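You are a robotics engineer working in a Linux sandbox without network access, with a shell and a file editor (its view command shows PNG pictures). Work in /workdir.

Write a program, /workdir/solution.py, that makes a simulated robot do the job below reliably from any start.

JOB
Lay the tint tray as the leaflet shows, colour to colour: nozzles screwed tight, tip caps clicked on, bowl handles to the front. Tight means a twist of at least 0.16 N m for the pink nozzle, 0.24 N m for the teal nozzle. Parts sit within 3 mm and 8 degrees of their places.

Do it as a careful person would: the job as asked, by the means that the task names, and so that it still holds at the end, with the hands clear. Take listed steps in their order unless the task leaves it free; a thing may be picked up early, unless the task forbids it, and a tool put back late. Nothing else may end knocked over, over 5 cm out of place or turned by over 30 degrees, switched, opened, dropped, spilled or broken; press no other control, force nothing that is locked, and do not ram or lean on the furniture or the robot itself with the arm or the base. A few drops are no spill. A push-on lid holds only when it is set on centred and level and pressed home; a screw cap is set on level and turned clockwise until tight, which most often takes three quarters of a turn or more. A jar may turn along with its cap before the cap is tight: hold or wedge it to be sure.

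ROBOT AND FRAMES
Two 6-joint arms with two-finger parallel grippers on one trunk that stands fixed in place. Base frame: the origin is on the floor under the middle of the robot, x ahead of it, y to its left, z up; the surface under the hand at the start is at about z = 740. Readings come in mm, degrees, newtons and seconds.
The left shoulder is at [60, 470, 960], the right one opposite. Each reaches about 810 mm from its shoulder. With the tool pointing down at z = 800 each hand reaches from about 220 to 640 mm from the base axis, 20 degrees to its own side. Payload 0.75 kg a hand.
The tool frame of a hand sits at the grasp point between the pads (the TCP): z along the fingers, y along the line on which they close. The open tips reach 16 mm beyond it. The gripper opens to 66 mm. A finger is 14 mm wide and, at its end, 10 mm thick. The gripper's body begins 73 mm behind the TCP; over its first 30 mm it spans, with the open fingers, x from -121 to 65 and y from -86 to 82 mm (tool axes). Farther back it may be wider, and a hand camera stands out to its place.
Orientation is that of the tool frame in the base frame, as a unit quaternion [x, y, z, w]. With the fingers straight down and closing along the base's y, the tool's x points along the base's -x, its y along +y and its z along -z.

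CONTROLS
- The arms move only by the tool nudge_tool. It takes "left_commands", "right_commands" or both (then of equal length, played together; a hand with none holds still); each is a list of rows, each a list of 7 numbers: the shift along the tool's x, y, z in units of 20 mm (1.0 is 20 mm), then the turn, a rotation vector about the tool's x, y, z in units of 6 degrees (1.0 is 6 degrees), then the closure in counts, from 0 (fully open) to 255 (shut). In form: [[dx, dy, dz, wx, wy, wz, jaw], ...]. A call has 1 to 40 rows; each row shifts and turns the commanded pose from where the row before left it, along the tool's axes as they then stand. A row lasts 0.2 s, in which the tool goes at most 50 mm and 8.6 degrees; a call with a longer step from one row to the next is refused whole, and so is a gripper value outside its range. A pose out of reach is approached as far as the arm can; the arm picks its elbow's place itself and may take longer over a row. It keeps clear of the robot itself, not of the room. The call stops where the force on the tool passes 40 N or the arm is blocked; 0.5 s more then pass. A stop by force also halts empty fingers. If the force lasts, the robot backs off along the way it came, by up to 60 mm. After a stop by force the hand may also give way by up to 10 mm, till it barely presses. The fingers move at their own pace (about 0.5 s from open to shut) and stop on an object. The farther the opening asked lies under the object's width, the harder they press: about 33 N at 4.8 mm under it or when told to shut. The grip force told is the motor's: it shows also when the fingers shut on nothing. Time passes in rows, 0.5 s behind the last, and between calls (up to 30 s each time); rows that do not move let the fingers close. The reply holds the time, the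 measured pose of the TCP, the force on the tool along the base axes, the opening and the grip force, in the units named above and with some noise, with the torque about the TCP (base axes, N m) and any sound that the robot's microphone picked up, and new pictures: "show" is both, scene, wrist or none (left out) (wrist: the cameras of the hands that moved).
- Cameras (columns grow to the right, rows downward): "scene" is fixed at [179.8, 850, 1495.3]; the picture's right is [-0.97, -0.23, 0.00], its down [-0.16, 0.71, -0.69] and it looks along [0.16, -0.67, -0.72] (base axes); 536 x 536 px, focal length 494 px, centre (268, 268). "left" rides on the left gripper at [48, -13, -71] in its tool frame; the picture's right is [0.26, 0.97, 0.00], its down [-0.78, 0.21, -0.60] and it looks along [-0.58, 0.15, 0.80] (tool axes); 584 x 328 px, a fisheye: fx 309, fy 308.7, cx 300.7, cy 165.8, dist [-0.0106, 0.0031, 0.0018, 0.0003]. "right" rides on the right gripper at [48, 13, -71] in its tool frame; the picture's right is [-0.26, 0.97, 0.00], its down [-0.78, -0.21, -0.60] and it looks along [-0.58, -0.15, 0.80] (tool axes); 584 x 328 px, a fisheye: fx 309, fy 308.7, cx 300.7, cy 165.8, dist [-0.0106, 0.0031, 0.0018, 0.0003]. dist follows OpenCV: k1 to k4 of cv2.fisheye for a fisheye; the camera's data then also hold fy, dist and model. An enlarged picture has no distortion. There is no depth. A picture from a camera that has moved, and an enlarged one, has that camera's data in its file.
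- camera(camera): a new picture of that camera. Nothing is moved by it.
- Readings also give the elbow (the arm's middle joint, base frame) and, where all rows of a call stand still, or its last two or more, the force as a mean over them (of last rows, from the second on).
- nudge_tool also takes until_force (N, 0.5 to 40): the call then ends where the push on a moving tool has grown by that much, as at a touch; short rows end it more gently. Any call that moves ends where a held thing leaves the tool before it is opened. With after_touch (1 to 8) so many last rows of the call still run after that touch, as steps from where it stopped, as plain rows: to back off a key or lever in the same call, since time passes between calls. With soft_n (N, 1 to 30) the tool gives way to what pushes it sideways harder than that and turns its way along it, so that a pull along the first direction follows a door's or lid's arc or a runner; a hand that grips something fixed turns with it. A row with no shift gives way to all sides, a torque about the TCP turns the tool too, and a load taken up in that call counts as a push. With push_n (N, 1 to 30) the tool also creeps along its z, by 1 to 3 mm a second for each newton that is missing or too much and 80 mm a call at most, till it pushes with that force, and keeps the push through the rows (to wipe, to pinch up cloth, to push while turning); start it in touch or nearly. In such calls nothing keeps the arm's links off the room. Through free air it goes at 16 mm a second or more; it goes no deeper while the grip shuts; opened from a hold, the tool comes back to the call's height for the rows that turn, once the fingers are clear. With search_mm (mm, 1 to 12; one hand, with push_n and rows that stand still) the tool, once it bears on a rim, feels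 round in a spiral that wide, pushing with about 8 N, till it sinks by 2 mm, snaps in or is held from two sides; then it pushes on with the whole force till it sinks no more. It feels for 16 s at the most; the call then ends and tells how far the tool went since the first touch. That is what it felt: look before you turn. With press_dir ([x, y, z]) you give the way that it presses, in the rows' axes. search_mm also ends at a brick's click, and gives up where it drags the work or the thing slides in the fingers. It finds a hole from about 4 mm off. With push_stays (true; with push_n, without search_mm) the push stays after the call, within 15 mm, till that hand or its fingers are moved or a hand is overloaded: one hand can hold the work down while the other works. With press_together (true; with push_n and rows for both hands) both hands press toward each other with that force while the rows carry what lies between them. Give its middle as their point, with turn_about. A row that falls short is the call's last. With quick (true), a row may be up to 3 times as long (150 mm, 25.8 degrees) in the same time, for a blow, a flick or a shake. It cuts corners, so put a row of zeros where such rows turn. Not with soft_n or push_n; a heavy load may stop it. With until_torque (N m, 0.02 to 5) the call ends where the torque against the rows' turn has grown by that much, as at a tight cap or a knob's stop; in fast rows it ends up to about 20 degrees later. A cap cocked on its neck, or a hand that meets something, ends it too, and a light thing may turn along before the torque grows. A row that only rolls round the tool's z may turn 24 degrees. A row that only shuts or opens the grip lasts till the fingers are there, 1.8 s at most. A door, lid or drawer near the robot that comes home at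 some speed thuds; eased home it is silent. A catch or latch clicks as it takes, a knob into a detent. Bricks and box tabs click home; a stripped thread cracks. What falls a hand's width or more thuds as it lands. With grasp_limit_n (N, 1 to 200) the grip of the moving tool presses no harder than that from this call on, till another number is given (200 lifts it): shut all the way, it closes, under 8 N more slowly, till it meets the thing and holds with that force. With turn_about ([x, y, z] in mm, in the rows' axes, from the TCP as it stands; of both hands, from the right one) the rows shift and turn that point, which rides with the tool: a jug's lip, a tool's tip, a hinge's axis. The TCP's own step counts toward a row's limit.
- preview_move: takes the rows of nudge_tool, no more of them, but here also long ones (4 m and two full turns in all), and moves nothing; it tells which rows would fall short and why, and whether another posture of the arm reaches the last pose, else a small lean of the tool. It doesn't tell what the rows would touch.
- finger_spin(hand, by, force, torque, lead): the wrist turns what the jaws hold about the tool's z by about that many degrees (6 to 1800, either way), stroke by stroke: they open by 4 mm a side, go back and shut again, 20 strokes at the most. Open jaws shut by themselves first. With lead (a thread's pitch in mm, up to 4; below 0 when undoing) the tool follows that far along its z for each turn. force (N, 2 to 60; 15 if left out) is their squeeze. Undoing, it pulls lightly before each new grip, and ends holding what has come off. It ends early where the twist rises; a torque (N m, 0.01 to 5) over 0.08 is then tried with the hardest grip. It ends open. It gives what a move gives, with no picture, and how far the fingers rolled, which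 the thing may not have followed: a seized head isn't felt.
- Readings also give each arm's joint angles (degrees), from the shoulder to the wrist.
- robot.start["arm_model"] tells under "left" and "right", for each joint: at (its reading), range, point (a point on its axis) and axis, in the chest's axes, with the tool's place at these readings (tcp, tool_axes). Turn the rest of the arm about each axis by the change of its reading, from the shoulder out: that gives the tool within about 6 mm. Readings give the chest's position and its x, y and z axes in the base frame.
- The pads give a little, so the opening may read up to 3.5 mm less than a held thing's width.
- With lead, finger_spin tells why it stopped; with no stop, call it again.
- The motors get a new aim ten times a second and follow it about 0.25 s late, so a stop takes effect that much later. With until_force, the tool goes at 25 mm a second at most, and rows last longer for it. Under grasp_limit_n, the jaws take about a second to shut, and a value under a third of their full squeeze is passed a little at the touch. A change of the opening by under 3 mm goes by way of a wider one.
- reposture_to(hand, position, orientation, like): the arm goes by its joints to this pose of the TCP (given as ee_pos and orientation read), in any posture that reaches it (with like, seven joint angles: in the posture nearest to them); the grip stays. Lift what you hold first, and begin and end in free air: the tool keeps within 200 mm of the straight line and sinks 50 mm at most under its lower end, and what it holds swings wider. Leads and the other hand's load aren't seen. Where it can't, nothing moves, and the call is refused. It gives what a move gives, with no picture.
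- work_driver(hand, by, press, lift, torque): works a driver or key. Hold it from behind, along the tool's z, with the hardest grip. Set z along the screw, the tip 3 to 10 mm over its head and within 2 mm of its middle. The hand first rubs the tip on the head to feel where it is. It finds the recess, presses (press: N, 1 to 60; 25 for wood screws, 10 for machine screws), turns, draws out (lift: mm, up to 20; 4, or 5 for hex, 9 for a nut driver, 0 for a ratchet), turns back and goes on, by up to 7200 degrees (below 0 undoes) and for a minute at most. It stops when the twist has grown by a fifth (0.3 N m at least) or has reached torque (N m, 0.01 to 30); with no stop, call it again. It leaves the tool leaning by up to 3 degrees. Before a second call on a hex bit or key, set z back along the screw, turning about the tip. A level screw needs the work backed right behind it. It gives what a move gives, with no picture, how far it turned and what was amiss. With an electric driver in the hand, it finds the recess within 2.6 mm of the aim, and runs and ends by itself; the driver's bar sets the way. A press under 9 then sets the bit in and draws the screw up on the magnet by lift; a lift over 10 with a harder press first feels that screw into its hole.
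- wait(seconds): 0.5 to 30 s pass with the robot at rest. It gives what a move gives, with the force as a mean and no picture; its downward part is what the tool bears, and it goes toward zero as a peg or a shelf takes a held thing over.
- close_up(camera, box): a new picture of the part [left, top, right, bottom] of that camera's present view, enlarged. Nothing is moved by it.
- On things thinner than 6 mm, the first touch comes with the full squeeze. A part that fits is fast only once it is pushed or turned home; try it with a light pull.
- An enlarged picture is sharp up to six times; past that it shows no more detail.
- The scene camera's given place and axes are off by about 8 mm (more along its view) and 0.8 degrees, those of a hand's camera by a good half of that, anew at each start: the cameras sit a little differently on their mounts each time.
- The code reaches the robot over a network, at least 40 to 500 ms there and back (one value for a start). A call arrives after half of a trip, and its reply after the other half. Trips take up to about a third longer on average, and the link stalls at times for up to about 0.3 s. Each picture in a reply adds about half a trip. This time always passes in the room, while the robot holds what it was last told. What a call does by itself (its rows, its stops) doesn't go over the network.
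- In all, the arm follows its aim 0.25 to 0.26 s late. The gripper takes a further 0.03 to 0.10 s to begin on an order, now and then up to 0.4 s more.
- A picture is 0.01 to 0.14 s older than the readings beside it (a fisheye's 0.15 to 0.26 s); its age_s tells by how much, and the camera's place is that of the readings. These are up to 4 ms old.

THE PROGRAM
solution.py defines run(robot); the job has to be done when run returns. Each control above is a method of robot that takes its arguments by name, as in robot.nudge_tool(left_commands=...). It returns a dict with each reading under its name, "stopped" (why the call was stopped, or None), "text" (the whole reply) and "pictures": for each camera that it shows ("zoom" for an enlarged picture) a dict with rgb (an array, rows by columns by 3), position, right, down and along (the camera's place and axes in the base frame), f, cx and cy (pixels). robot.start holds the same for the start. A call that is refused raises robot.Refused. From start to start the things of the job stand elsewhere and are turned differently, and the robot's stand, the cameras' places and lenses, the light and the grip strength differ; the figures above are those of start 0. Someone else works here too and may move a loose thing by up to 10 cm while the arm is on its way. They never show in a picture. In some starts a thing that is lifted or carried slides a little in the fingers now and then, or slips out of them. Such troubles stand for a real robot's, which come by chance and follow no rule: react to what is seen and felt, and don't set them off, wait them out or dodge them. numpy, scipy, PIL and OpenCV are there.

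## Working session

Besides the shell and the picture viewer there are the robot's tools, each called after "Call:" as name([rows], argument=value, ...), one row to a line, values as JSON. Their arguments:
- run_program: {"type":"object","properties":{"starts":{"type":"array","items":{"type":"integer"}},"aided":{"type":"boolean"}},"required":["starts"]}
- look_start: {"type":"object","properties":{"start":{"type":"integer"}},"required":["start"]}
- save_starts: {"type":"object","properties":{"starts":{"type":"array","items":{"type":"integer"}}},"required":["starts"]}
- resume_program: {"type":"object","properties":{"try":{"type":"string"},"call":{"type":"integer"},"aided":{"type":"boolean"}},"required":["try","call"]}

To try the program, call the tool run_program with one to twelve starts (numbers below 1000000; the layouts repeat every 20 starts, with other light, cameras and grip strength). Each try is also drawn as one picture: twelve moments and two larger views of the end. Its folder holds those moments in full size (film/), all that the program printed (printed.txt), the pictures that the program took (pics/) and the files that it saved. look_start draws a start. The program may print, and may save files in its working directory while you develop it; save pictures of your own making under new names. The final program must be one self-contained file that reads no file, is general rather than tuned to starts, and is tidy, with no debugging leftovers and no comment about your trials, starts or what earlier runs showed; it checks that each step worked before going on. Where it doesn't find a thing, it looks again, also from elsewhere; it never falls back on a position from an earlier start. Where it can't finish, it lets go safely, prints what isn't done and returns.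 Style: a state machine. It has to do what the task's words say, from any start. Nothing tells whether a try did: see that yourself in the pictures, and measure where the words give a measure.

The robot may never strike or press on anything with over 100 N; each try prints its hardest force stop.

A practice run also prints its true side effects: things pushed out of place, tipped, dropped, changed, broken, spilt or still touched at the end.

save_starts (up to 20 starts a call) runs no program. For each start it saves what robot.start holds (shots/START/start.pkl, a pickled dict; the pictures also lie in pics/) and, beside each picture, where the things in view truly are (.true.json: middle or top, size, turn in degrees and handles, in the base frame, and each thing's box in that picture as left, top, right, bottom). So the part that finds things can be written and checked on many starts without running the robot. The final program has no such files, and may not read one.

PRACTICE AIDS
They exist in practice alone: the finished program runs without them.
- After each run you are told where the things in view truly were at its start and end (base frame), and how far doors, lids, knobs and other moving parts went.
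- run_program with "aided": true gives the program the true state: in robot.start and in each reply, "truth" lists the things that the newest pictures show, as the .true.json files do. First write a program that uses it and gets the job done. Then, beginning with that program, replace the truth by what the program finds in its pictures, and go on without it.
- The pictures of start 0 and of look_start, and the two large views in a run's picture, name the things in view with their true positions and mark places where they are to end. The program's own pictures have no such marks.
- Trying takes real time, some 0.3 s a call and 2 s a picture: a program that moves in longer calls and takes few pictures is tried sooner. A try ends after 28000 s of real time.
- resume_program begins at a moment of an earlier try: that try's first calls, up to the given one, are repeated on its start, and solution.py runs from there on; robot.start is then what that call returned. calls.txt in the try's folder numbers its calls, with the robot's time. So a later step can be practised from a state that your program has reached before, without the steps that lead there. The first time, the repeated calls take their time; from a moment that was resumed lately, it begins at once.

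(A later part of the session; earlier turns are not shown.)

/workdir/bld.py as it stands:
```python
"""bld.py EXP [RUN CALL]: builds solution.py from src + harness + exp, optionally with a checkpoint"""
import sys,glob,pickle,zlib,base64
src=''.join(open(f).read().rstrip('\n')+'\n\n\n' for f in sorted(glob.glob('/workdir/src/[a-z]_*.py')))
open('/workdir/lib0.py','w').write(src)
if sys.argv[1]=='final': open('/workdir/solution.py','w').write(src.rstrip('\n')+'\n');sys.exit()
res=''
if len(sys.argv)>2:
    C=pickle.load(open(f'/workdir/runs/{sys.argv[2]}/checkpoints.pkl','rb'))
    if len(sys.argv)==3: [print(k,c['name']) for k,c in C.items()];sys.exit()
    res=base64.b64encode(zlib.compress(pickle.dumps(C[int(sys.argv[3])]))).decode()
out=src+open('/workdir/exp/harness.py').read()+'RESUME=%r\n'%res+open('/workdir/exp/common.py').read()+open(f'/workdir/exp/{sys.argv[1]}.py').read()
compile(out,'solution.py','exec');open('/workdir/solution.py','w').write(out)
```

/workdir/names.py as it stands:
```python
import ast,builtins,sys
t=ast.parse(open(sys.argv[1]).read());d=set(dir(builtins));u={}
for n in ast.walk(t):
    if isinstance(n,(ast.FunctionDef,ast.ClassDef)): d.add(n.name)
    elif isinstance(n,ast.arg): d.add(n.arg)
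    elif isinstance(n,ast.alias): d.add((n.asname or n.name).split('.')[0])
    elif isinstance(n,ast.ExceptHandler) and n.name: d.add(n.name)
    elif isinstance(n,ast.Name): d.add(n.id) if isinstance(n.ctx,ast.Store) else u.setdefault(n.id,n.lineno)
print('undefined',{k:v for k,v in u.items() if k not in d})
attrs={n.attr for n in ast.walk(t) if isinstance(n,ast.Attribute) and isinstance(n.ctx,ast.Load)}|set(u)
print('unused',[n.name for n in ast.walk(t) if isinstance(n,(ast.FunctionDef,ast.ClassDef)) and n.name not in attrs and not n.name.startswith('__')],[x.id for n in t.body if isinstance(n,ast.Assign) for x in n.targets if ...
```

```bash
cd /workdir; cat src/j_skills.py src/k_scout.py
```

```text
# ---------------------------------------------------------------- handling the parts

HOPS = ((0, 0), (1, 0), (-1, 0), (0, 1), (0, -1), (2, 0), (1, 1), (1, -1), (-1, 1), (-1, -1))
THREAD = 720.0
PITCH = 3.0
TIGHT = {PINK: 0.16, TEAL: 0.24}


class Hands:
    """The skills: each one checks its own work and raises Trouble where it did not work out."""

    def __init__(self, room, sight):
        self.room, self.sight = room, sight
        self.wary = True

    def park(self, arm):
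        if np.abs(arm.q - arm.home).max() > 6:
            arm.travel(arm.home)

    def go(self, arm, pose, watch=None):
        q = posture(arm.side, pose, SLACK)
        if q is None:
            raise Trouble("the %s arm can't reach there" % arm.side)
        for other in self.room.arms:
            if other is not arm:
                self.park(other)
        arm.travel(q, watch)

    def go_down(self, arm, pose):
        """Goes to a pose among the things, after a look at those round it."""
        def watch():
            view = arm.look(np.r_[pose[:2, 3], TABLE + 30] + ring(200, 0))
            if arm.load:
                self.check_grip(arm, view)
            for thing in self.room.things() if self.wary else ():
                loose = thing.grip is None and not thing.seated and thing is not self.room.rest
                if loose and norm(thing.centre() - pose[:3, 3]) < 260 and self.sight.refit(thing, [view], 3.0).denied:
                    raise Moved("the %s is not where it was" % thing.name, thing)

        self.go(arm, pose, watch)

    def reach_for(self, arm, part, tool, gap):
        """Brings the open fingers round the part, to the pose that `tool` gives for where the part is seen."""
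        planned = part.centre()

        def aim_anew(off):
            if not self.sight.refit(part, [arm.look(part.points())], off).good or norm(part.centre() - planned) > 12:
                raise Moved("the %s is not where it was" % part.name, part)

        arm.opening = gap
        self.go_down(arm, tool() @ shift(z=-BACK_OFF))
        aim_anew(3.0)
        arm.leaving_gap = gap
        arm.steer(tool() @ shift(z=-8), pace=14, across=2.0)
        aim_anew(1.5)
        arm.steer(tool())
        note('miss', arm.settle(tool(), along=1.2), DEV.pop('it', 0))

    def close_on(self, arm, part, grip, force):
        arm.set_fingers(0.0, grasp_limit_n=force)
        note('gap', arm.gap)
        if not max(grip.width - 5, 0.6) < arm.gap < grip.width + 4:
            raise Trouble("the fingers did not close on the %s" % part.name)

    def withdraw(self, arm):
        """Lets go and backs off along the fingers."""
        arm.relax()
        arm.set_fingers(arm.leaving_gap)
        if arm.load:
            arm.load.grip = None
        arm.load = arm.leaving_gap = None
        arm.steer(arm.pose @ shift(z=-BACK_OFF), pace=16, across=2.5)

    def pick(self, part, leg):
        arm, grip = leg.arm, leg.grip

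        def tool():
            return part.pose @ turn(z=leg.angle) @ grip.pose

        self.reach_for(arm, part, tool, grip.opening)
        self.close_on(arm, part, grip, 25.0)
        part.grip = invert(arm.pose) @ part.pose
        part.grip[1, 3] -= (invert(arm.pose) @ tool())[1, 3]
        if not part.seated and not part.propped:
            part.former_poses.append(part.pose)
        arm.load, arm.hold, part.balks = part, arm.gap, 0
        part.seated = part.fast = part.propped = False
        arm.steer(shift(z=leg.start.lift) @ arm.pose, pace=16, across=2.0)
        self.check_grip(arm, arm.look(part.points()))

    def check_grip(self, arm, view):
        if not arm.holds():
            raise Trouble("the %s has slipped out of the fingers" % arm.load.name)
        self.sight.follow_grip(arm.load, view)

    def place(self, part, leg):
        """Carries the held part to the leg's end, sets it down there and lets go."""
        arm, kind, base = leg.arm, part.kind, leg.end.base
        place = leg.end.local @ turn(z=leg.spin)
        sink, aside, snaps = kind.sink if leg.end.socketed else 0.0, np.zeros(3), arm.snaps

        def tool(height):
            return shift(*aside) @ base.pose @ shift(z=height) @ place @ invert(part.grip)

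        def make_sure():
            q = posture(arm.side, tool(0.0), SLACK)
            if q is None or self.room.space(arm, [base] * (base.kind is not None)).clearance(q, arm.gap) < -2.0:
                raise Trouble("the %s sits askew in the fingers" % part.name)

        def look():
            view = arm.look(np.r_[part.points(), part.points(base.pose @ place)], 110.0)
            self.check_grip(arm, view)
            return view

        def hover(height, off):
            view = look()
            if off > 1 or base is self.room.tray:
                self.find_tray(arm, off)
            self.sight.refit(base, [view], 0.5)
            if kind is BRUSH and sink:
                self.sight.cross_check(part, view, base.pose @ place)
            make_sure()
            arm.steer(tool(height), part.grip[:3, 3], pace=12)
            note('miss', arm.settle(tool(height), part.grip[:3, 3], across=off / 2), DEV.pop('it', 0))

        def beside():
            """Whether a brush, whose socket is narrow, is seen to have gone down outside it."""
            if kind is not BRUSH or not sink or not self.sight.cross_check(part, look(), base.pose @ place):
                return False
            return norm(carry(invert(base.pose @ place) @ part.pose, [0, 0, sink])[:2]) > 7.0

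        make_sure()
        self.go_down(arm, tool(leg.end.lift))
        hover(sink + 10.0, 2.5)
        ray = unit((part.pose[:3, 3] - (arm.pose @ arm.mount)[:3, 3]) * [1, 1, 0])
        for ahead, left in HOPS:
            aside = (ray * (ahead + 0.4 * (kind is NOZZLE)) + np.cross(UP, ray) * left) * kind.play
            hover(sink + 4.0, 1.0)
            height = self.lower(arm, tool, sink)
            note('HOP', ahead, left, 'height', height)
            if height < max(sink - 5.0, 4.0) and not beside():
                break
            arm.relax()
            arm.slide(shift(z=sink + 7.0 - height) @ arm.pose)
        else:
            raise Trouble("the %s does not go into its place" % part.name)
        if kind is CAP and sink:
            self.click_on(arm, snaps)
        self.withdraw(arm)
        part.pose, part.seated = base.pose @ shift(z=height * (kind is NOZZLE)) @ place, leg.end.socketed
        self.find_tray(arm, 1.5)
        if self.sight.refit(part, [arm.look(part.points())], 3.0 if not sink else 2.0 if kind is BRUSH else 1.0).denied:
            raise Moved("the %s is not seen where it was put" % part.name, part)

    def sweep(self, brush, leg):
        """Swings the held brush so that its tail sweeps the leg's base along."""
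        arm, part, swing = leg.arm, leg.end.base, leg.end.swing

        def tool(length, height=0.0):
            return shift(z=height) @ part.pose @ swing.by(length) @ leg.end.local @ turn(z=leg.spin) @ invert(brush.grip)

        def look(off):
            view = arm.look(np.r_[part.points(), brush.points()])
            self.check_grip(arm, view)
            if self.sight.refit(part, [view], off).denied:
                raise Moved("the %s is not where it should be" % part.name, part)

        self.go_down(arm, tool(-SWEEP_GAP, 90.0))
        for height in (leg.end.lift, 0.0):
            look(3.0)
            arm.steer(tool(-SWEEP_GAP, height), brush.grip[:3, 3], pace=10)
            note('miss', arm.settle(tool(-SWEEP_GAP, height), brush.grip[:3, 3], across=2.0), DEV.pop('it', 0))
        for length in np.r_[0.0:swing.length + 1:SWEEP_STEP, swing.length - SWEEP_GAP]:
            arm.steer(tool(length), brush.grip[:3, 3], pace=5, across=2.0, give=12.0)
            dev_sweep(arm, part, brush, length)
        part.pose = part.pose @ swing.by(swing.length)
        arm.steer(tool(-SWEEP_GAP, 90.0), brush.grip[:3, 3], pace=20, across=4.0, give=20.0)
        look(6.0)

    def lift_out(self, arm):
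        """Lifts the held part straight up, out of whatever it may be in."""
        arm.relax()
        rise = min(arm.load.kind.sink + 12.0, CRUISE - arm.load.points()[:, 2].min())
        if rise > 0:
            arm.steer(shift(z=rise) @ arm.pose, pace=12, across=2.0)

    def give_up(self, arm):
        """Lets go of whatever the hand has, once that bears on something."""
        if arm.holds():
            arm.steer(shift(z=TABLE - arm.load.points()[:, 2].min()) @ arm.pose, pace=5.0, give=4.0)
        if arm.leaving_gap is not None:
            self.withdraw(arm)

    def find_tray(self, arm, off):
        """Brings the tray's pose up to date, where the hand camera has it in sight."""
        tray = self.room.tray
        if self.sight.refit(tray, [arm.look(carry(tray.pose, TRAY_CORNERS))], off).denied:
            raise Moved("the tray is not where it was", tray)

    def click_on(self, arm, snaps):
        for force in (8.0, 14.0, 21.0, 28.0):
            if arm.snaps == snaps:
                arm.press(-UP * force)
        if arm.snaps == snaps:
            raise Trouble("the %s does not click on" % arm.load.name)
        arm.load.fast = True

    def lower(self, arm, tool, sink):
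        """Lets the held part down till it bears on something; returns how high over its place that is."""
        foot = arm.load.grip[:3, 3]
        if sink and arm.steer(tool(sink - 5.0), foot, pace=3.0, across=0.9, give=3.5) < 3.0 and sink > 16:
            arm.steer(tool(3.0), foot, pace=6.0, across=2.5, give=4.5)
        arm.push(-UP * 3.0)
        return -arm.miss(tool(0.0), foot)[2]

    def screw(self, nozzle):
        """Screws the nozzle down stroke by stroke, then tight, with the bottle tilted so that it wedges in its well."""
        plan = plan_screwing(self.room, nozzle)
        if plan is None:
            raise Trouble("no hand can turn the %s" % nozzle.name)
        arm, grip, angles, (wedge_angle, way) = plan
        note('SCREW', arm.side, NOZZLE.grips.index(grip), angles, wedge_angle, way)
        seat = self.room.seat_of(nozzle)[2, 3]

        def path(*stops):
            postures = postures_for(arm.side, np.array([screwing_pose(nozzle, grip, *stop) for stop in stops]))
            if not within_range(postures, SLACK).all():
                raise Trouble("the %s arm can't turn so far" % arm.side)
            return list(postures)

        def regrip(start, end):
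            arm.relax()
            arm.set_fingers(SCREWING_GAP)
            arm.follow(path(*[(angle,) for angle in np.linspace(start, end, int(abs(end - start) / 8) + 2)]))
            arm.settle(screwing_pose(nozzle, grip, end), across=1.0, along=1.5)
            self.close_on(arm, nozzle, grip, 200.0)

        self.reach_for(arm, nozzle, lambda: screwing_pose(nozzle, grip, angles[0]), SCREWING_GAP)
        self.close_on(arm, nozzle, grip, 200.0)
        span = angles[-1] - angles[0]
        count = int(1.05 * THREAD / span) + 1
        for stroke in range(count):
            nozzle.pose[2, 3] = max(seat, nozzle.pose[2, 3] - PITCH * span / 360)
            arm.follow(path(*[(angle,) for angle in np.linspace(angles[0], angles[-1], span // 7 + 1)]), arm.pressure(-UP * 8.0))
            dev_log(arm, nozzle, 'stroke')
            regrip(angles[-1], angles[0] if stroke < count - 1 else wedge_angle)
        firm, level = 0, 0
        for stroke in range(10):
            tilt, side, down = WEDGES[level]
            extra = arm.pressure(carry(turn(z=way), [side, 0.0, -down]))
            arm.follow(path(*[(wedge_angle, part, way) for part in np.linspace(1, tilt, 8)]), extra)
            dev_log(arm, nozzle, 'wedged')
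            before = arm.pose
            stopped = arm.twist(path(*[(wedge_angle + more, tilt, way) for more in range(2, WEDGE_TURN + 1, 2)]), extra, TIGHT[nozzle.colour] + 0.08)
            went = norm(turn_of(arm.pose @ invert(before)))
            dev_log(arm, nozzle, 'twisted', level, stopped, went)
            arm.follow(path(*[(wedge_angle + went, part, way) for part in np.linspace(tilt, 0, 6)]), arm.pressure(-UP * 5.0))
            firm, level = firm + stopped, min(level + (not stopped and stroke > 0), len(WEDGES) - 1)
            if firm == 2:
                break
            regrip(wedge_angle + went, wedge_angle)
        nozzle.fast = firm == 2
        self.withdraw(arm)
        self.find_tray(arm, 2.5)
        self.sight.refit(nozzle, [arm.look(nozzle.points())], 1.0)
        note('screwed', firm, nozzle.pose[2, 3] - self.room.seat_of(nozzle)[2, 3])
        if not nozzle.fast:
            raise Trouble("the %s does not get tight" % nozzle.name)
# ---------------------------------------------------------------- looking round the table

WORK_AREA = np.array([390.0, 130.0, TABLE])


class Scout:
    """Takes the hand cameras round the table. Each tour is made from other places than the one before."""

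    def __init__(self, room, sight, hands):
        self.room, self.sight, self.hands = room, sight, hands
        self.finder = Finder(room, sight)
        self.tours = 0

    def tour(self, arm, postures, count, key=None):
        """Stops the arm in so many of these postures, as unlike each other as may be."""
        self.tours += 1
        first = 7 * self.tours % max(len(postures), 1)
        stops = spread_out(postures[first:] + postures[:first], count, key or (lambda q: (forward(arm.side, q) @ arm.mount)[:3, 3]))
        for q in sorted(stops, key=lambda q: q[5], reverse=bool(arm.q[5] > 0)):
            self.hands.go(arm, forward(arm.side, q))
            yield

    def views_of(self, target, radius, count=2):
        """Pictures of the ground round the target, taken by the arm that has it handiest."""
        for arm in sorted(self.room.arms, key=lambda arm: norm(target - SHOULDER[arm.side])):
            postures = list(self.sight.viewpoints(arm, target, np.array([1.45, 1.7, 2.0]) * radius, (-30, -10, 10, 30)))
            if len(postures) > 3:
                break
        easiest = min(map(strain, postures), default=0.0)
        postures = [q for q in postures if strain(q) < easiest + 0.5]
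        return [arm.look(target + ring(radius, 0), doubt=1.5) for _ in self.tour(arm, postures, count)]

    def find_tray(self):
        """Looks for the tray from well above the table."""
        arm = self.room.arms[0]
        postures = [q for q in self.sight.viewpoints(arm, WORK_AREA, (400, 450), (-20, 0)) if forward(arm.side, q)[1, 3] > 150]
        for _ in self.tour(arm, postures, 5):
            pose = find_tray(arm.look(WORK_AREA + ring(300, 0)), WORK_AREA, 220)
            if pose is not None:
                self.room.move(self.room.tray, pose)
                return
        raise Trouble("the tray is not to be seen")

    def calibrate(self, arm):
        """Sights the tray from many postures, which tell the arm's offsets."""
        postures = list(self.sight.viewpoints(arm, carry(self.room.tray.pose, [10, 0, 20]), (270, 330, 390), (-20, 0, 20, 40)))
        for count in (7, 4, 4):
            for _ in self.tour(arm, postures, count, lambda q: q / [20, 20, 20, 30, 25, 70]):
                self.sight.sight_tray(arm)
            if len(arm.sightings) >= 6:
                self.sight.calibrate()
                note('calibrated', arm.side, len(arm.sightings), arm.offset, versus(self.room.tray))
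                return
        raise Trouble("the %s hand does not see the tray well" % arm.side)

    def find_corner(self):
        """Looks for the corner of the table, beside which the shelf stands."""
        arm, target = self.room.arms[0], self.room.tray.pose[:3, 3] + [-60, -300, 0]
        postures = [q for q in self.sight.viewpoints(arm, target, (380, 440, 500), (-20, 0, 20, 35))
                    if (forward(arm.side, q) @ arm.mount)[0, 3] > max(target[0] - 80, 220)]
        corner = find_corner([arm.look(target + ring(240, 0)) for _ in self.tour(arm, postures, 3)], self.room.tray.pose)
        note('corner', len(postures), corner)
        if corner is None:
            raise Trouble("the corner of the table is not to be seen")
        self.room.corner = corner

    def survey(self):
        """Looks all round the tray for the parts whose place is not known."""
        targets = [carry(self.room.tray.pose @ turn(z=angle), [270, 0, 15]) for angle in (-100, -50, 0, 50, 100)]
        views = [view for target in targets for view in self.views_of(target, 210.0)]
        self.finder.find(views, PLAIN_PASSES + ((0.72, True),))

    def look_again(self, place):
        """Looks round this place: follows the things that have moved a little and searches for those that are gone."""
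        room, sight = self.room, self.sight
        views = self.views_of(np.r_[place[:2], TABLE + 15], 180.0, 3)
        if sight.refit(room.tray, views, 3.0).denied:
            self.find_tray()
            sight.refit(room.tray, self.views_of(room.tray.centre(), 180.0, 2), 6.0)
        for part in room.parts:
            if part.pose is not None and part.grip is None:
                fit = sight.refit(part, views, 3.0)
                if fit.denied or fit.expected.sum() >= 16 and fit.support < 0.55 and not part.seated:
                    room.forget(part)
        self.finder.find_anyhow(views)
```

```bash
cd /workdir; cat src/l_job.py; cat exp/harness.py exp/common.py exp/z1.py
```

```text
# ---------------------------------------------------------------- the job

PATIENCE = 12
SPIN_LIMIT = 5.5


class Job:
    """The state machine: each state is a method that returns the next one. Trouble leads to `recover`."""

    def __init__(self, robot):
        self.robot, self.room = robot, Room()
        self.room.arms = [Arm(robot, side, self.room) for side in ("left", "right")]
        self.sight = Sight(robot, self.room)
        self.hands = Hands(self.room, self.sight)
        self.scout = Scout(self.room, self.sight, self.hands)
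        self.part = self.leg = self.trouble_spot = None
        self.ready = self.reviewed = False
        self.unweighed = [part for part in self.room.parts if part.kind is BRUSH]
        self.borrowed = set()
        self.tries, self.troubles = collections.Counter(), collections.Counter()

    def run(self, state):
        while state:
            note('STATE', state.__name__, self.part and self.part.name)
            try:
                state = state()
            except (Trouble, self.robot.Refused) as trouble:
                note('TROUBLE', trouble)
                print("Trouble:", trouble)
                self.blame(trouble, state)
                state = self.recover if sum(self.troubles.values()) < 2 * PATIENCE else self.finish

    def blame(self, trouble, state):
        """Notes where the trouble was, and holds it against the grip that led to it."""
        self.troubles[self.part] += 1
        thing = trouble.thing if isinstance(trouble, Moved) else self.part
        if thing is not None and thing.pose is not None:
            self.trouble_spot = thing.centre()
        if state in (self.pick, self.place, self.sweep) and not (isinstance(trouble, Moved) and self.troubles[self.part] < 2):
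            self.part.penalties[self.leg.arm, self.leg.grip] += 1.0
            self.part.balks += state == self.place

    def get_ready(self):
        room, scout = self.room, self.scout
        for arm in room.arms:
            arm.take_over()
            arm.sightings.clear()
        scout.find_tray()
        room.corner = room.tray.pose[:2, 3] - [170, 300]
        scout.calibrate(room.arms[0])
        scout.find_corner()
        scout.calibrate(room.arms[1])
        self.hands.park(room.arms[1])
        self.sight.place_scene_camera()
        scout.survey()
        self.ready = True
        return self.choose

    def choose(self):
        """Takes up the first part of the leaflet that is not done."""
        room = self.room
        checkpoint(self, 'choose')
        room.place_rest()
        open_parts = [part for part in room.parts if not part.done and self.tries[part] < PATIENCE]
        self.hands.wary = self.troubles[self.part] < 3
        for arm in room.arms:
            if arm.load:
                self.part = arm.load
                return self.plan
        for part in open_parts:
            if part.pose is None:
                self.part = part
                return self.search
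        if self.unweighed:
            self.part = self.unweighed[0]
            return self.plan
        for kind in LEAFLET:
            parts = [part for part in open_parts if part.kind is kind and (room.base_of(part).done or room.base_of(part) is room.tray)]
            if parts:
                self.part = self.part if self.part in parts else best_first(room, parts)
                return self.screw if kind is NOZZLE and self.part.seated else self.plan
        return self.finish if self.reviewed else self.review

    def search(self):
        self.tries[self.part] += 3
        self.scout.survey()
        if self.part.pose is None:
            self.scout.look_again(self.room.tray.centre())
        return self.choose

    def plan(self):
        """Settles on the next carrying of the part."""
        room, part = self.room, self.part
        way, held = [], part.grip is not None
        early = part in self.unweighed or part in self.borrowed and held
        if early:
            way = plan_ahead(room, part) if part.pose is not None and self.tries[part] < PATIENCE / 2 else []
            if not way and not held:
                self.unweighed.remove(part)
                return self.choose
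        elif self.tries[part] < PATIENCE:
            way = Planner(room, part).way_to_place()
            if not way and not held and not part.seated and part.kind in ROUND and part.pose[2, 2] > 0.9:
                return self.fetch
            if self.borrowed and not held:
                self.unweighed, self.borrowed = list(self.borrowed), set()
                return self.choose
        if held and not way:
            way = Planner(room, part, due=not early).way_down()
        self.take_on(way, 0.5 if early else 1.0)
        return self.place if held else self.pick

    def take_on(self, way, effort):
        self.tries[self.part] += effort if way else PATIENCE / 2
        note('PLAN', self.part.name, [(l.arm.side, (self.part.kind.grips + BRUSH.grips * bool(way[-1].end.swing) + [l.grip]).index(l.grip), l.angle, round(float(l.cost), 1), 'F' if l.end.final else l.end.local[:3, 3].round()) for l in way])
        if not way:
            raise Trouble("there is no way to carry the %s" % self.part.name)
        self.leg = way[0]

    def fetch(self):
        """Borrows a brush to sweep the part, which no hand can take, nearer."""
        brush, way = plan_sweep(self.room, self.part)
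        self.take_on(way, 1.0)
        self.part = brush
        self.borrowed.add(brush)
        return self.pick

    def pick(self):
        self.hands.pick(self.part, self.leg)
        return self.sweep if self.leg.end.swing else self.place

    def sweep(self):
        self.hands.sweep(self.part, self.leg)
        return self.choose

    def place(self):
        self.hands.place(self.part, self.leg)
        self.judge([self.part])
        note('placed', self.part.name, self.part.done, self.room.spin_error(self.part))
        return self.choose

    def screw(self):
        self.tries[self.part] += 2
        self.hands.screw(self.part)
        self.judge([self.part])
        return self.choose

    def recover(self):
        """Gets the hands out of what went wrong, and looks at the place anew."""
        room = self.room
        for arm in room.arms:
            if arm.holds() and not arm.load.fast:
                self.hands.lift_out(arm)
            elif arm.leaving_gap is not None:
                if arm.load:
                    room.forget(arm.load)
                    arm.load = None
                self.hands.withdraw(arm)
        if not self.ready:
            return self.get_ready
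        if self.trouble_spot is not None:
            spot, self.trouble_spot = self.trouble_spot, None
            self.scout.look_again(spot)
        self.judge(room.parts)
        return self.choose

    def judge(self, parts):
        """Tells whether these parts are done: nozzles and caps by how they felt, the others by their poses."""
        for part in parts:
            there = part.seated and norm(part.pose[:3, 3] - self.room.seat_of(part)[:3, 3]) < 6.0
            if part.kind in (NOZZLE, CAP):
                part.done = part.seated and part.fast
            else:
                part.done = there and abs(self.room.spin_error(part)) < SPIN_LIMIT + 1.5 * part.done

    def review(self):
        """Looks at the whole tray once more."""
        before = [part.done for part in self.room.parts]
        self.scout.look_again(self.room.tray.centre())
        self.judge(self.room.parts)
        note('review', [(part.name, round(self.room.spin_error(part), 1)) for part in self.room.parts if part.seated and part.kind not in ROUND])
        self.reviewed = before == [part.done for part in self.room.parts]
        return self.choose

    def finish(self):
        for arm in self.room.arms:
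            for action in (self.hands.give_up, self.hands.park):
                with contextlib.suppress(Trouble, self.robot.Refused):
                    action(arm)
        left = [part.name for part in self.room.parts if not part.done]
        print("Not done: " + ", ".join(left) if left else "The tray is laid.")


def run(robot):
    job = Job(robot)
    job.run(job.get_ready)


# ================================================================ DEV HARNESS
import sys, pickle, time, base64, zlib, traceback, builtins
np.set_printoptions(precision=2,suppress=True,linewidth=190)
LOG=[];DEV=dict(calls=0,truth={},t=0.0,checkpoints={},cpu=time.process_time())
NOTES=[]
def note(*a): NOTES.append(' '.join(['[%d %.0fs]'%(DEV['calls'],DEV['t'])]+[('%.2f'%v if isinstance(v,(float,np.floating)) else str(v)) for v in a]))
class Logged:
    def __init__(s,robot):
        s.r=robot;s.Refused=robot.Refused;s.start=dict(robot.start);s._truth(robot.start)
    def _truth(s,r):
        if r.get('truth'):
            for t in r['truth']: DEV['truth'][t['name']]=dict(t,call=DEV['calls'])
    def __getattr__(s,name):
        def call(**k):
            DEV['calls']+=1
            r=getattr(s.r,name)(**k);s._truth(r);DEV['t']=r.get('time_s',DEV['t'])
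            e=dict(tag='call',n=DEV['calls'],name=name,args={a:b for a,b in k.items() if 'commands' not in a},reply={a:b for a,b in r.items() if a not in('pictures','truth','text')})
            extra=[l for l in r['text'].split('\n') if l.strip() and not l.startswith(('left_','right_','time_s','chest','stops so far')) and 'joints allow a turn' not in l and name!='close_up']
            if extra: e['extra']=extra;note('   text:',' | '.join(extra)[:400])
            LOG.append(e);return r
        return call
TN={'bottle':'banded bottle','tube':'tint tube','brush':'colour brush','bowl':'colour bowl','nozzle':'nozzle','tip cap':'tip cap'}
def tname(p): return p.name[:5]+TN[p.kind.name] if p.kind else {'tray':'tint tray'}.get(p.name,p.name)
def tpose(n,t):
    c=np.array(t['centre'],float)
    if 'tube' in n: return shift(*c)@turn(z=t['yaw']-90)@turn(y=95)@shift(z=-60)
    if 'colour brush' in n: return shift(c[0],c[1],753.5)@turn(z=t['yaw']+(90 if 'pink' in n else -90))@turn(y=90)@shift(z=-95)
    if 'bowl' in n: return shift(c[0],c[1],740)@turn(z=t['yaw'])@shift(x=-14.5)
    if 'tray' in n or 'rest' in n: return shift(c[0],c[1],740)@turn(z=t['yaw']+90)
    return shift(c[0],c[1],740)
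def versus(thing,pose=None):
    t=DEV['truth'].get(tname(thing))
    if not t or DEV['calls']-t['call']>0 or thing.pose is None: return ''
    pose=thing.pose if pose is None else pose
    mid=carry(pose,thing.middle if thing.name!='tray' else [0,0,26])
    return 'err %s tilt true %s mine %.1f'%(mid-np.array(t['centre']),t.get('tilt'),angle_between(pose[:3,2],UP))
_look=Arm.look
def look(s,*a,**k):
    v=_look(s,*a,**k);v.n=DEV['calls']
    LOG.append(dict(tag='view',n=v.n,side=s.side,png=cv2.imencode('.png',v.rgb)[1].tobytes(),pose=v.pose.copy(),f=v.focal[0],c=v.centre,state=state(s.room),truth={n:t for n,t in DEV['truth'].items() if t['call']==v.n}));return v
Arm.look=look
_over=Sight.overlook
def overlook(s,*a,**k):
    v=_over(s,*a,**k);v.n=DEV['calls']
    LOG.append(dict(tag='view',n=v.n,side='scene',png=cv2.imencode('.png',v.rgb)[1].tobytes(),pose=v.pose.copy(),f=v.focal[0],c=v.centre,state=state(s.room),truth={n:t for n,t in DEV['truth'].items() if t['call']==v.n}));return v
Sight.overlook=overlook
_refit=Sight.refit;_fit=Sight.fit
def fit(s,thing,views,*a,**k):
    DEV['fit']=f=_fit(s,thing,views,*a,**k);LOG.append(dict(tag='fit',name=thing.name,views=[getattr(v,'n',None) for v in views],before=thing.pose.copy(),pose=f.pose,count=f.count,support=f.support));return f
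def refit(s,thing,views,*a,**k):
    b=thing.pose.copy();r=_refit(s,thing,views,*a,**k);f=DEV['fit']
    note('  fit',thing.name,'OK' if r.good else 'DENIED' if r.denied else 'weak','n',f.found,'sup %.2f'%f.support,'moved',carry(f.pose,thing.middle)-carry(b,thing.middle),'%.1fdeg'%norm(turn_of(f.pose@invert(b))),'doubt %.1f'%f.doubt_at([0,0,0]),versus(thing));return r
Sight.fit=fit;Sight.refit=refit
_send=Arm.send
def send(s,goals,**k):
    try: _send(s,goals,**k)
    finally: LOG.append(dict(tag='send',n=DEV['calls'],side=s.side,rows=len(goals),aimed=s.aimed.copy(),angles=s.angles.copy(),edge=usual_lag(s.side,s.q)+s.trim,pose=s.pose.copy(),gap=s.gap,by=sys._getframe(2).f_code.co_name))
Arm.send=send
PLAINTYPES=(int,float,bool,str,type(None),np.ndarray,np.floating,np.bool_)
def state(room):
    plain=lambda o,skip:{k:(v.copy() if isinstance(v,np.ndarray) else v) for k,v in vars(o).items() if isinstance(v,PLAINTYPES) and k not in skip}
    return dict(corner=room.corner,things={t.name:plain(t,('skin','middle','kind')) for t in [room.tray,room.rest]+room.parts},
        arms={a.side:dict(plain(a,('load',)),load=a.load and a.load.name) for a in room.arms})
def checkpoint(job,name):
    name+=' '+str(job.part and job.part.name)
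    DEV['checkpoints'][DEV['calls']]=dict(state(job.room),name=name,lens=DEV['lens'],truth=dict(DEV['truth']),calls=DEV['calls'],tours=job.scout.tours,part=job.part and job.part.name,unweighed=[p.name for p in job.unweighed])
def restore(job,c):
    room=job.room;room.corner=c['corner'];by={t.name:t for t in [room.tray,room.rest]+room.parts}
    for n,d in c['things'].items(): vars(by[n]).update(d)
    for a in room.arms:
        vars(a).update(c['arms'][a.side]);a.load=a.load and by[a.load]
    job.scout.tours=c['tours'];job.part=by.get(c['part']);job.ready=True;job.unweighed=[by[n] for n in c['unweighed']]
def harness(robot,work):
    c=pickle.loads(zlib.decompress(base64.b64decode(RESUME))) if RESUME else None
    r=Logged(robot)
    if c:
        DEV['calls']=c['calls'];DEV['truth']=dict(c['truth']);r.start=dict(c['arms']['left']['reply0'],pictures=c['lens']) if 0 else dict(r.start,pictures=c['lens'])
        if 'left_ee_pos' not in r.start: r.start=dict(r.wait(seconds=0.5),pictures=c['lens'])
    DEV['lens']={s:dict(p,rgb=np.zeros_like(p['rgb'])) for s,p in r.start['pictures'].items()}
    try: work(r,c)
    except Exception as e: note(traceback.format_exc());print('CRASH',repr(e)[:200])
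    finally:
        note('END cpu %.0f'%(time.process_time()-DEV['cpu']));open('notes.txt','w').write('\n'.join(NOTES)+'\n');pickle.dump(LOG,open('log.pkl','wb'));pickle.dump(DEV['checkpoints'],open('checkpoints.pkl','wb'))
def tr(*names):
    return ' | '.join('%s %s yaw %s tilt %s'%(n,DEV['truth'][n]['centre'],DEV['truth'][n].get('yaw'),DEV['truth'][n].get('tilt')) for n in names if n in DEV['truth'] and DEV['truth'][n]['call']==DEV['calls'])
def run(robot): harness(robot,work)
def dev_log(arm,part,*a):
    T=DEV['truth']
    if not T: return
    arm.look(part.points(),60);n,b=T[part.name],T[part.name[:5]+'banded bottle']
    note(*a,'tz %.2f F'%arm.torque[2],arm.force.round(),'noz',n['centre'],n['tilt'],'bot',b['yaw'],b['tilt'],'rel',wrap(n['yaw']-b['yaw']),'tray',T.get('tint tray',{}).get('centre'))

def dev_sweep(arm,part,brush,length):
    if not DEV['truth']: return
    arm.robot.camera(camera='scene');note('swept',length,'tail',brush.pose[:3,3],tr(tname(part),tname(brush)))
def work(robot,c):
    job=Job(robot)
    if c: restore(job,c)
    job.run(job.get_ready if not c else job.choose)
```

```bash
cd /workdir; export OMP_NUM_THREADS=1 OPENBLAS_NUM_THREADS=1; python bld.py z1; python names.py solution.py | head; cat nt.sh rg.sh st.py | head -60; df -h . | tail -1; du -sh runs
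```

```text
undefined {}
unused ['tpose'] []
#!/bin/bash
# nt.sh RUN [grep pattern]
cut -c1-${W:-210} runs/$1*/notes.txt | sed 's/\.0,/,/g; s/\.0\]/]/g; s/\.00 / /g; s/  */ /g' | grep -E "${2:-.}"
#!/bin/bash
# rg.sh RUN FROM TO [exclude regex]
W=${W:-170} ./nt.sh $1 | awk -F'[][ ]' -v a=$2 -v b=$3 '$2>=a && $2<=b' | grep -vE "${4:-zzz}" | sed "s/np.int64//g; s/ [0-9]*s\]/]/; s/tilt true/tt/; s/doubt/d/; s/^\[//"
import sys,re,glob
for f in sorted(glob.glob(f'runs/{sys.argv[1]}*/notes.txt')):
    out=[];cur=None
    for l in open(f):
        m=re.match(r'\[(\d+) (\d+)s\] *(.*)',l)
        if not m: continue
        n,t,x=int(m[1]),int(m[2]),m[3]
        if x.startswith('PLAN'):
            g=re.search(r"\('(\w)\w+', (\d+), ",x);w=x.split()
            cur=[w[1][0]+w[2][:3]+':'+(g[1]+g[2] if g else 'NONE')+('' if re.search(r"^[^()]*\([^()]*\(?[^()]*\)?[^()]*'F'",x) else '~')+'@%d'%n];out.append(cur)
        elif cur is None: continue
        elif x.startswith('HOP'): cur.append('h%.0f'%float(x.split()[-1]))
        elif x.startswith('TROUBLE'): cur.append('T%d'%n)
        elif x.startswith('placed') and x.split()[-1]!='0.00': cur.append('%.0f°'%float(x.split()[-1]))
        elif 'twisted' in x: cur.append('w'+x.split()[1]+x.split()[2][0])
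    print(f.split('/')[1][4:],' | '.join(' '.join(c) for c in out))
/dev/vda        252G  2.6G   79G   4% /
1.1G	runs
```

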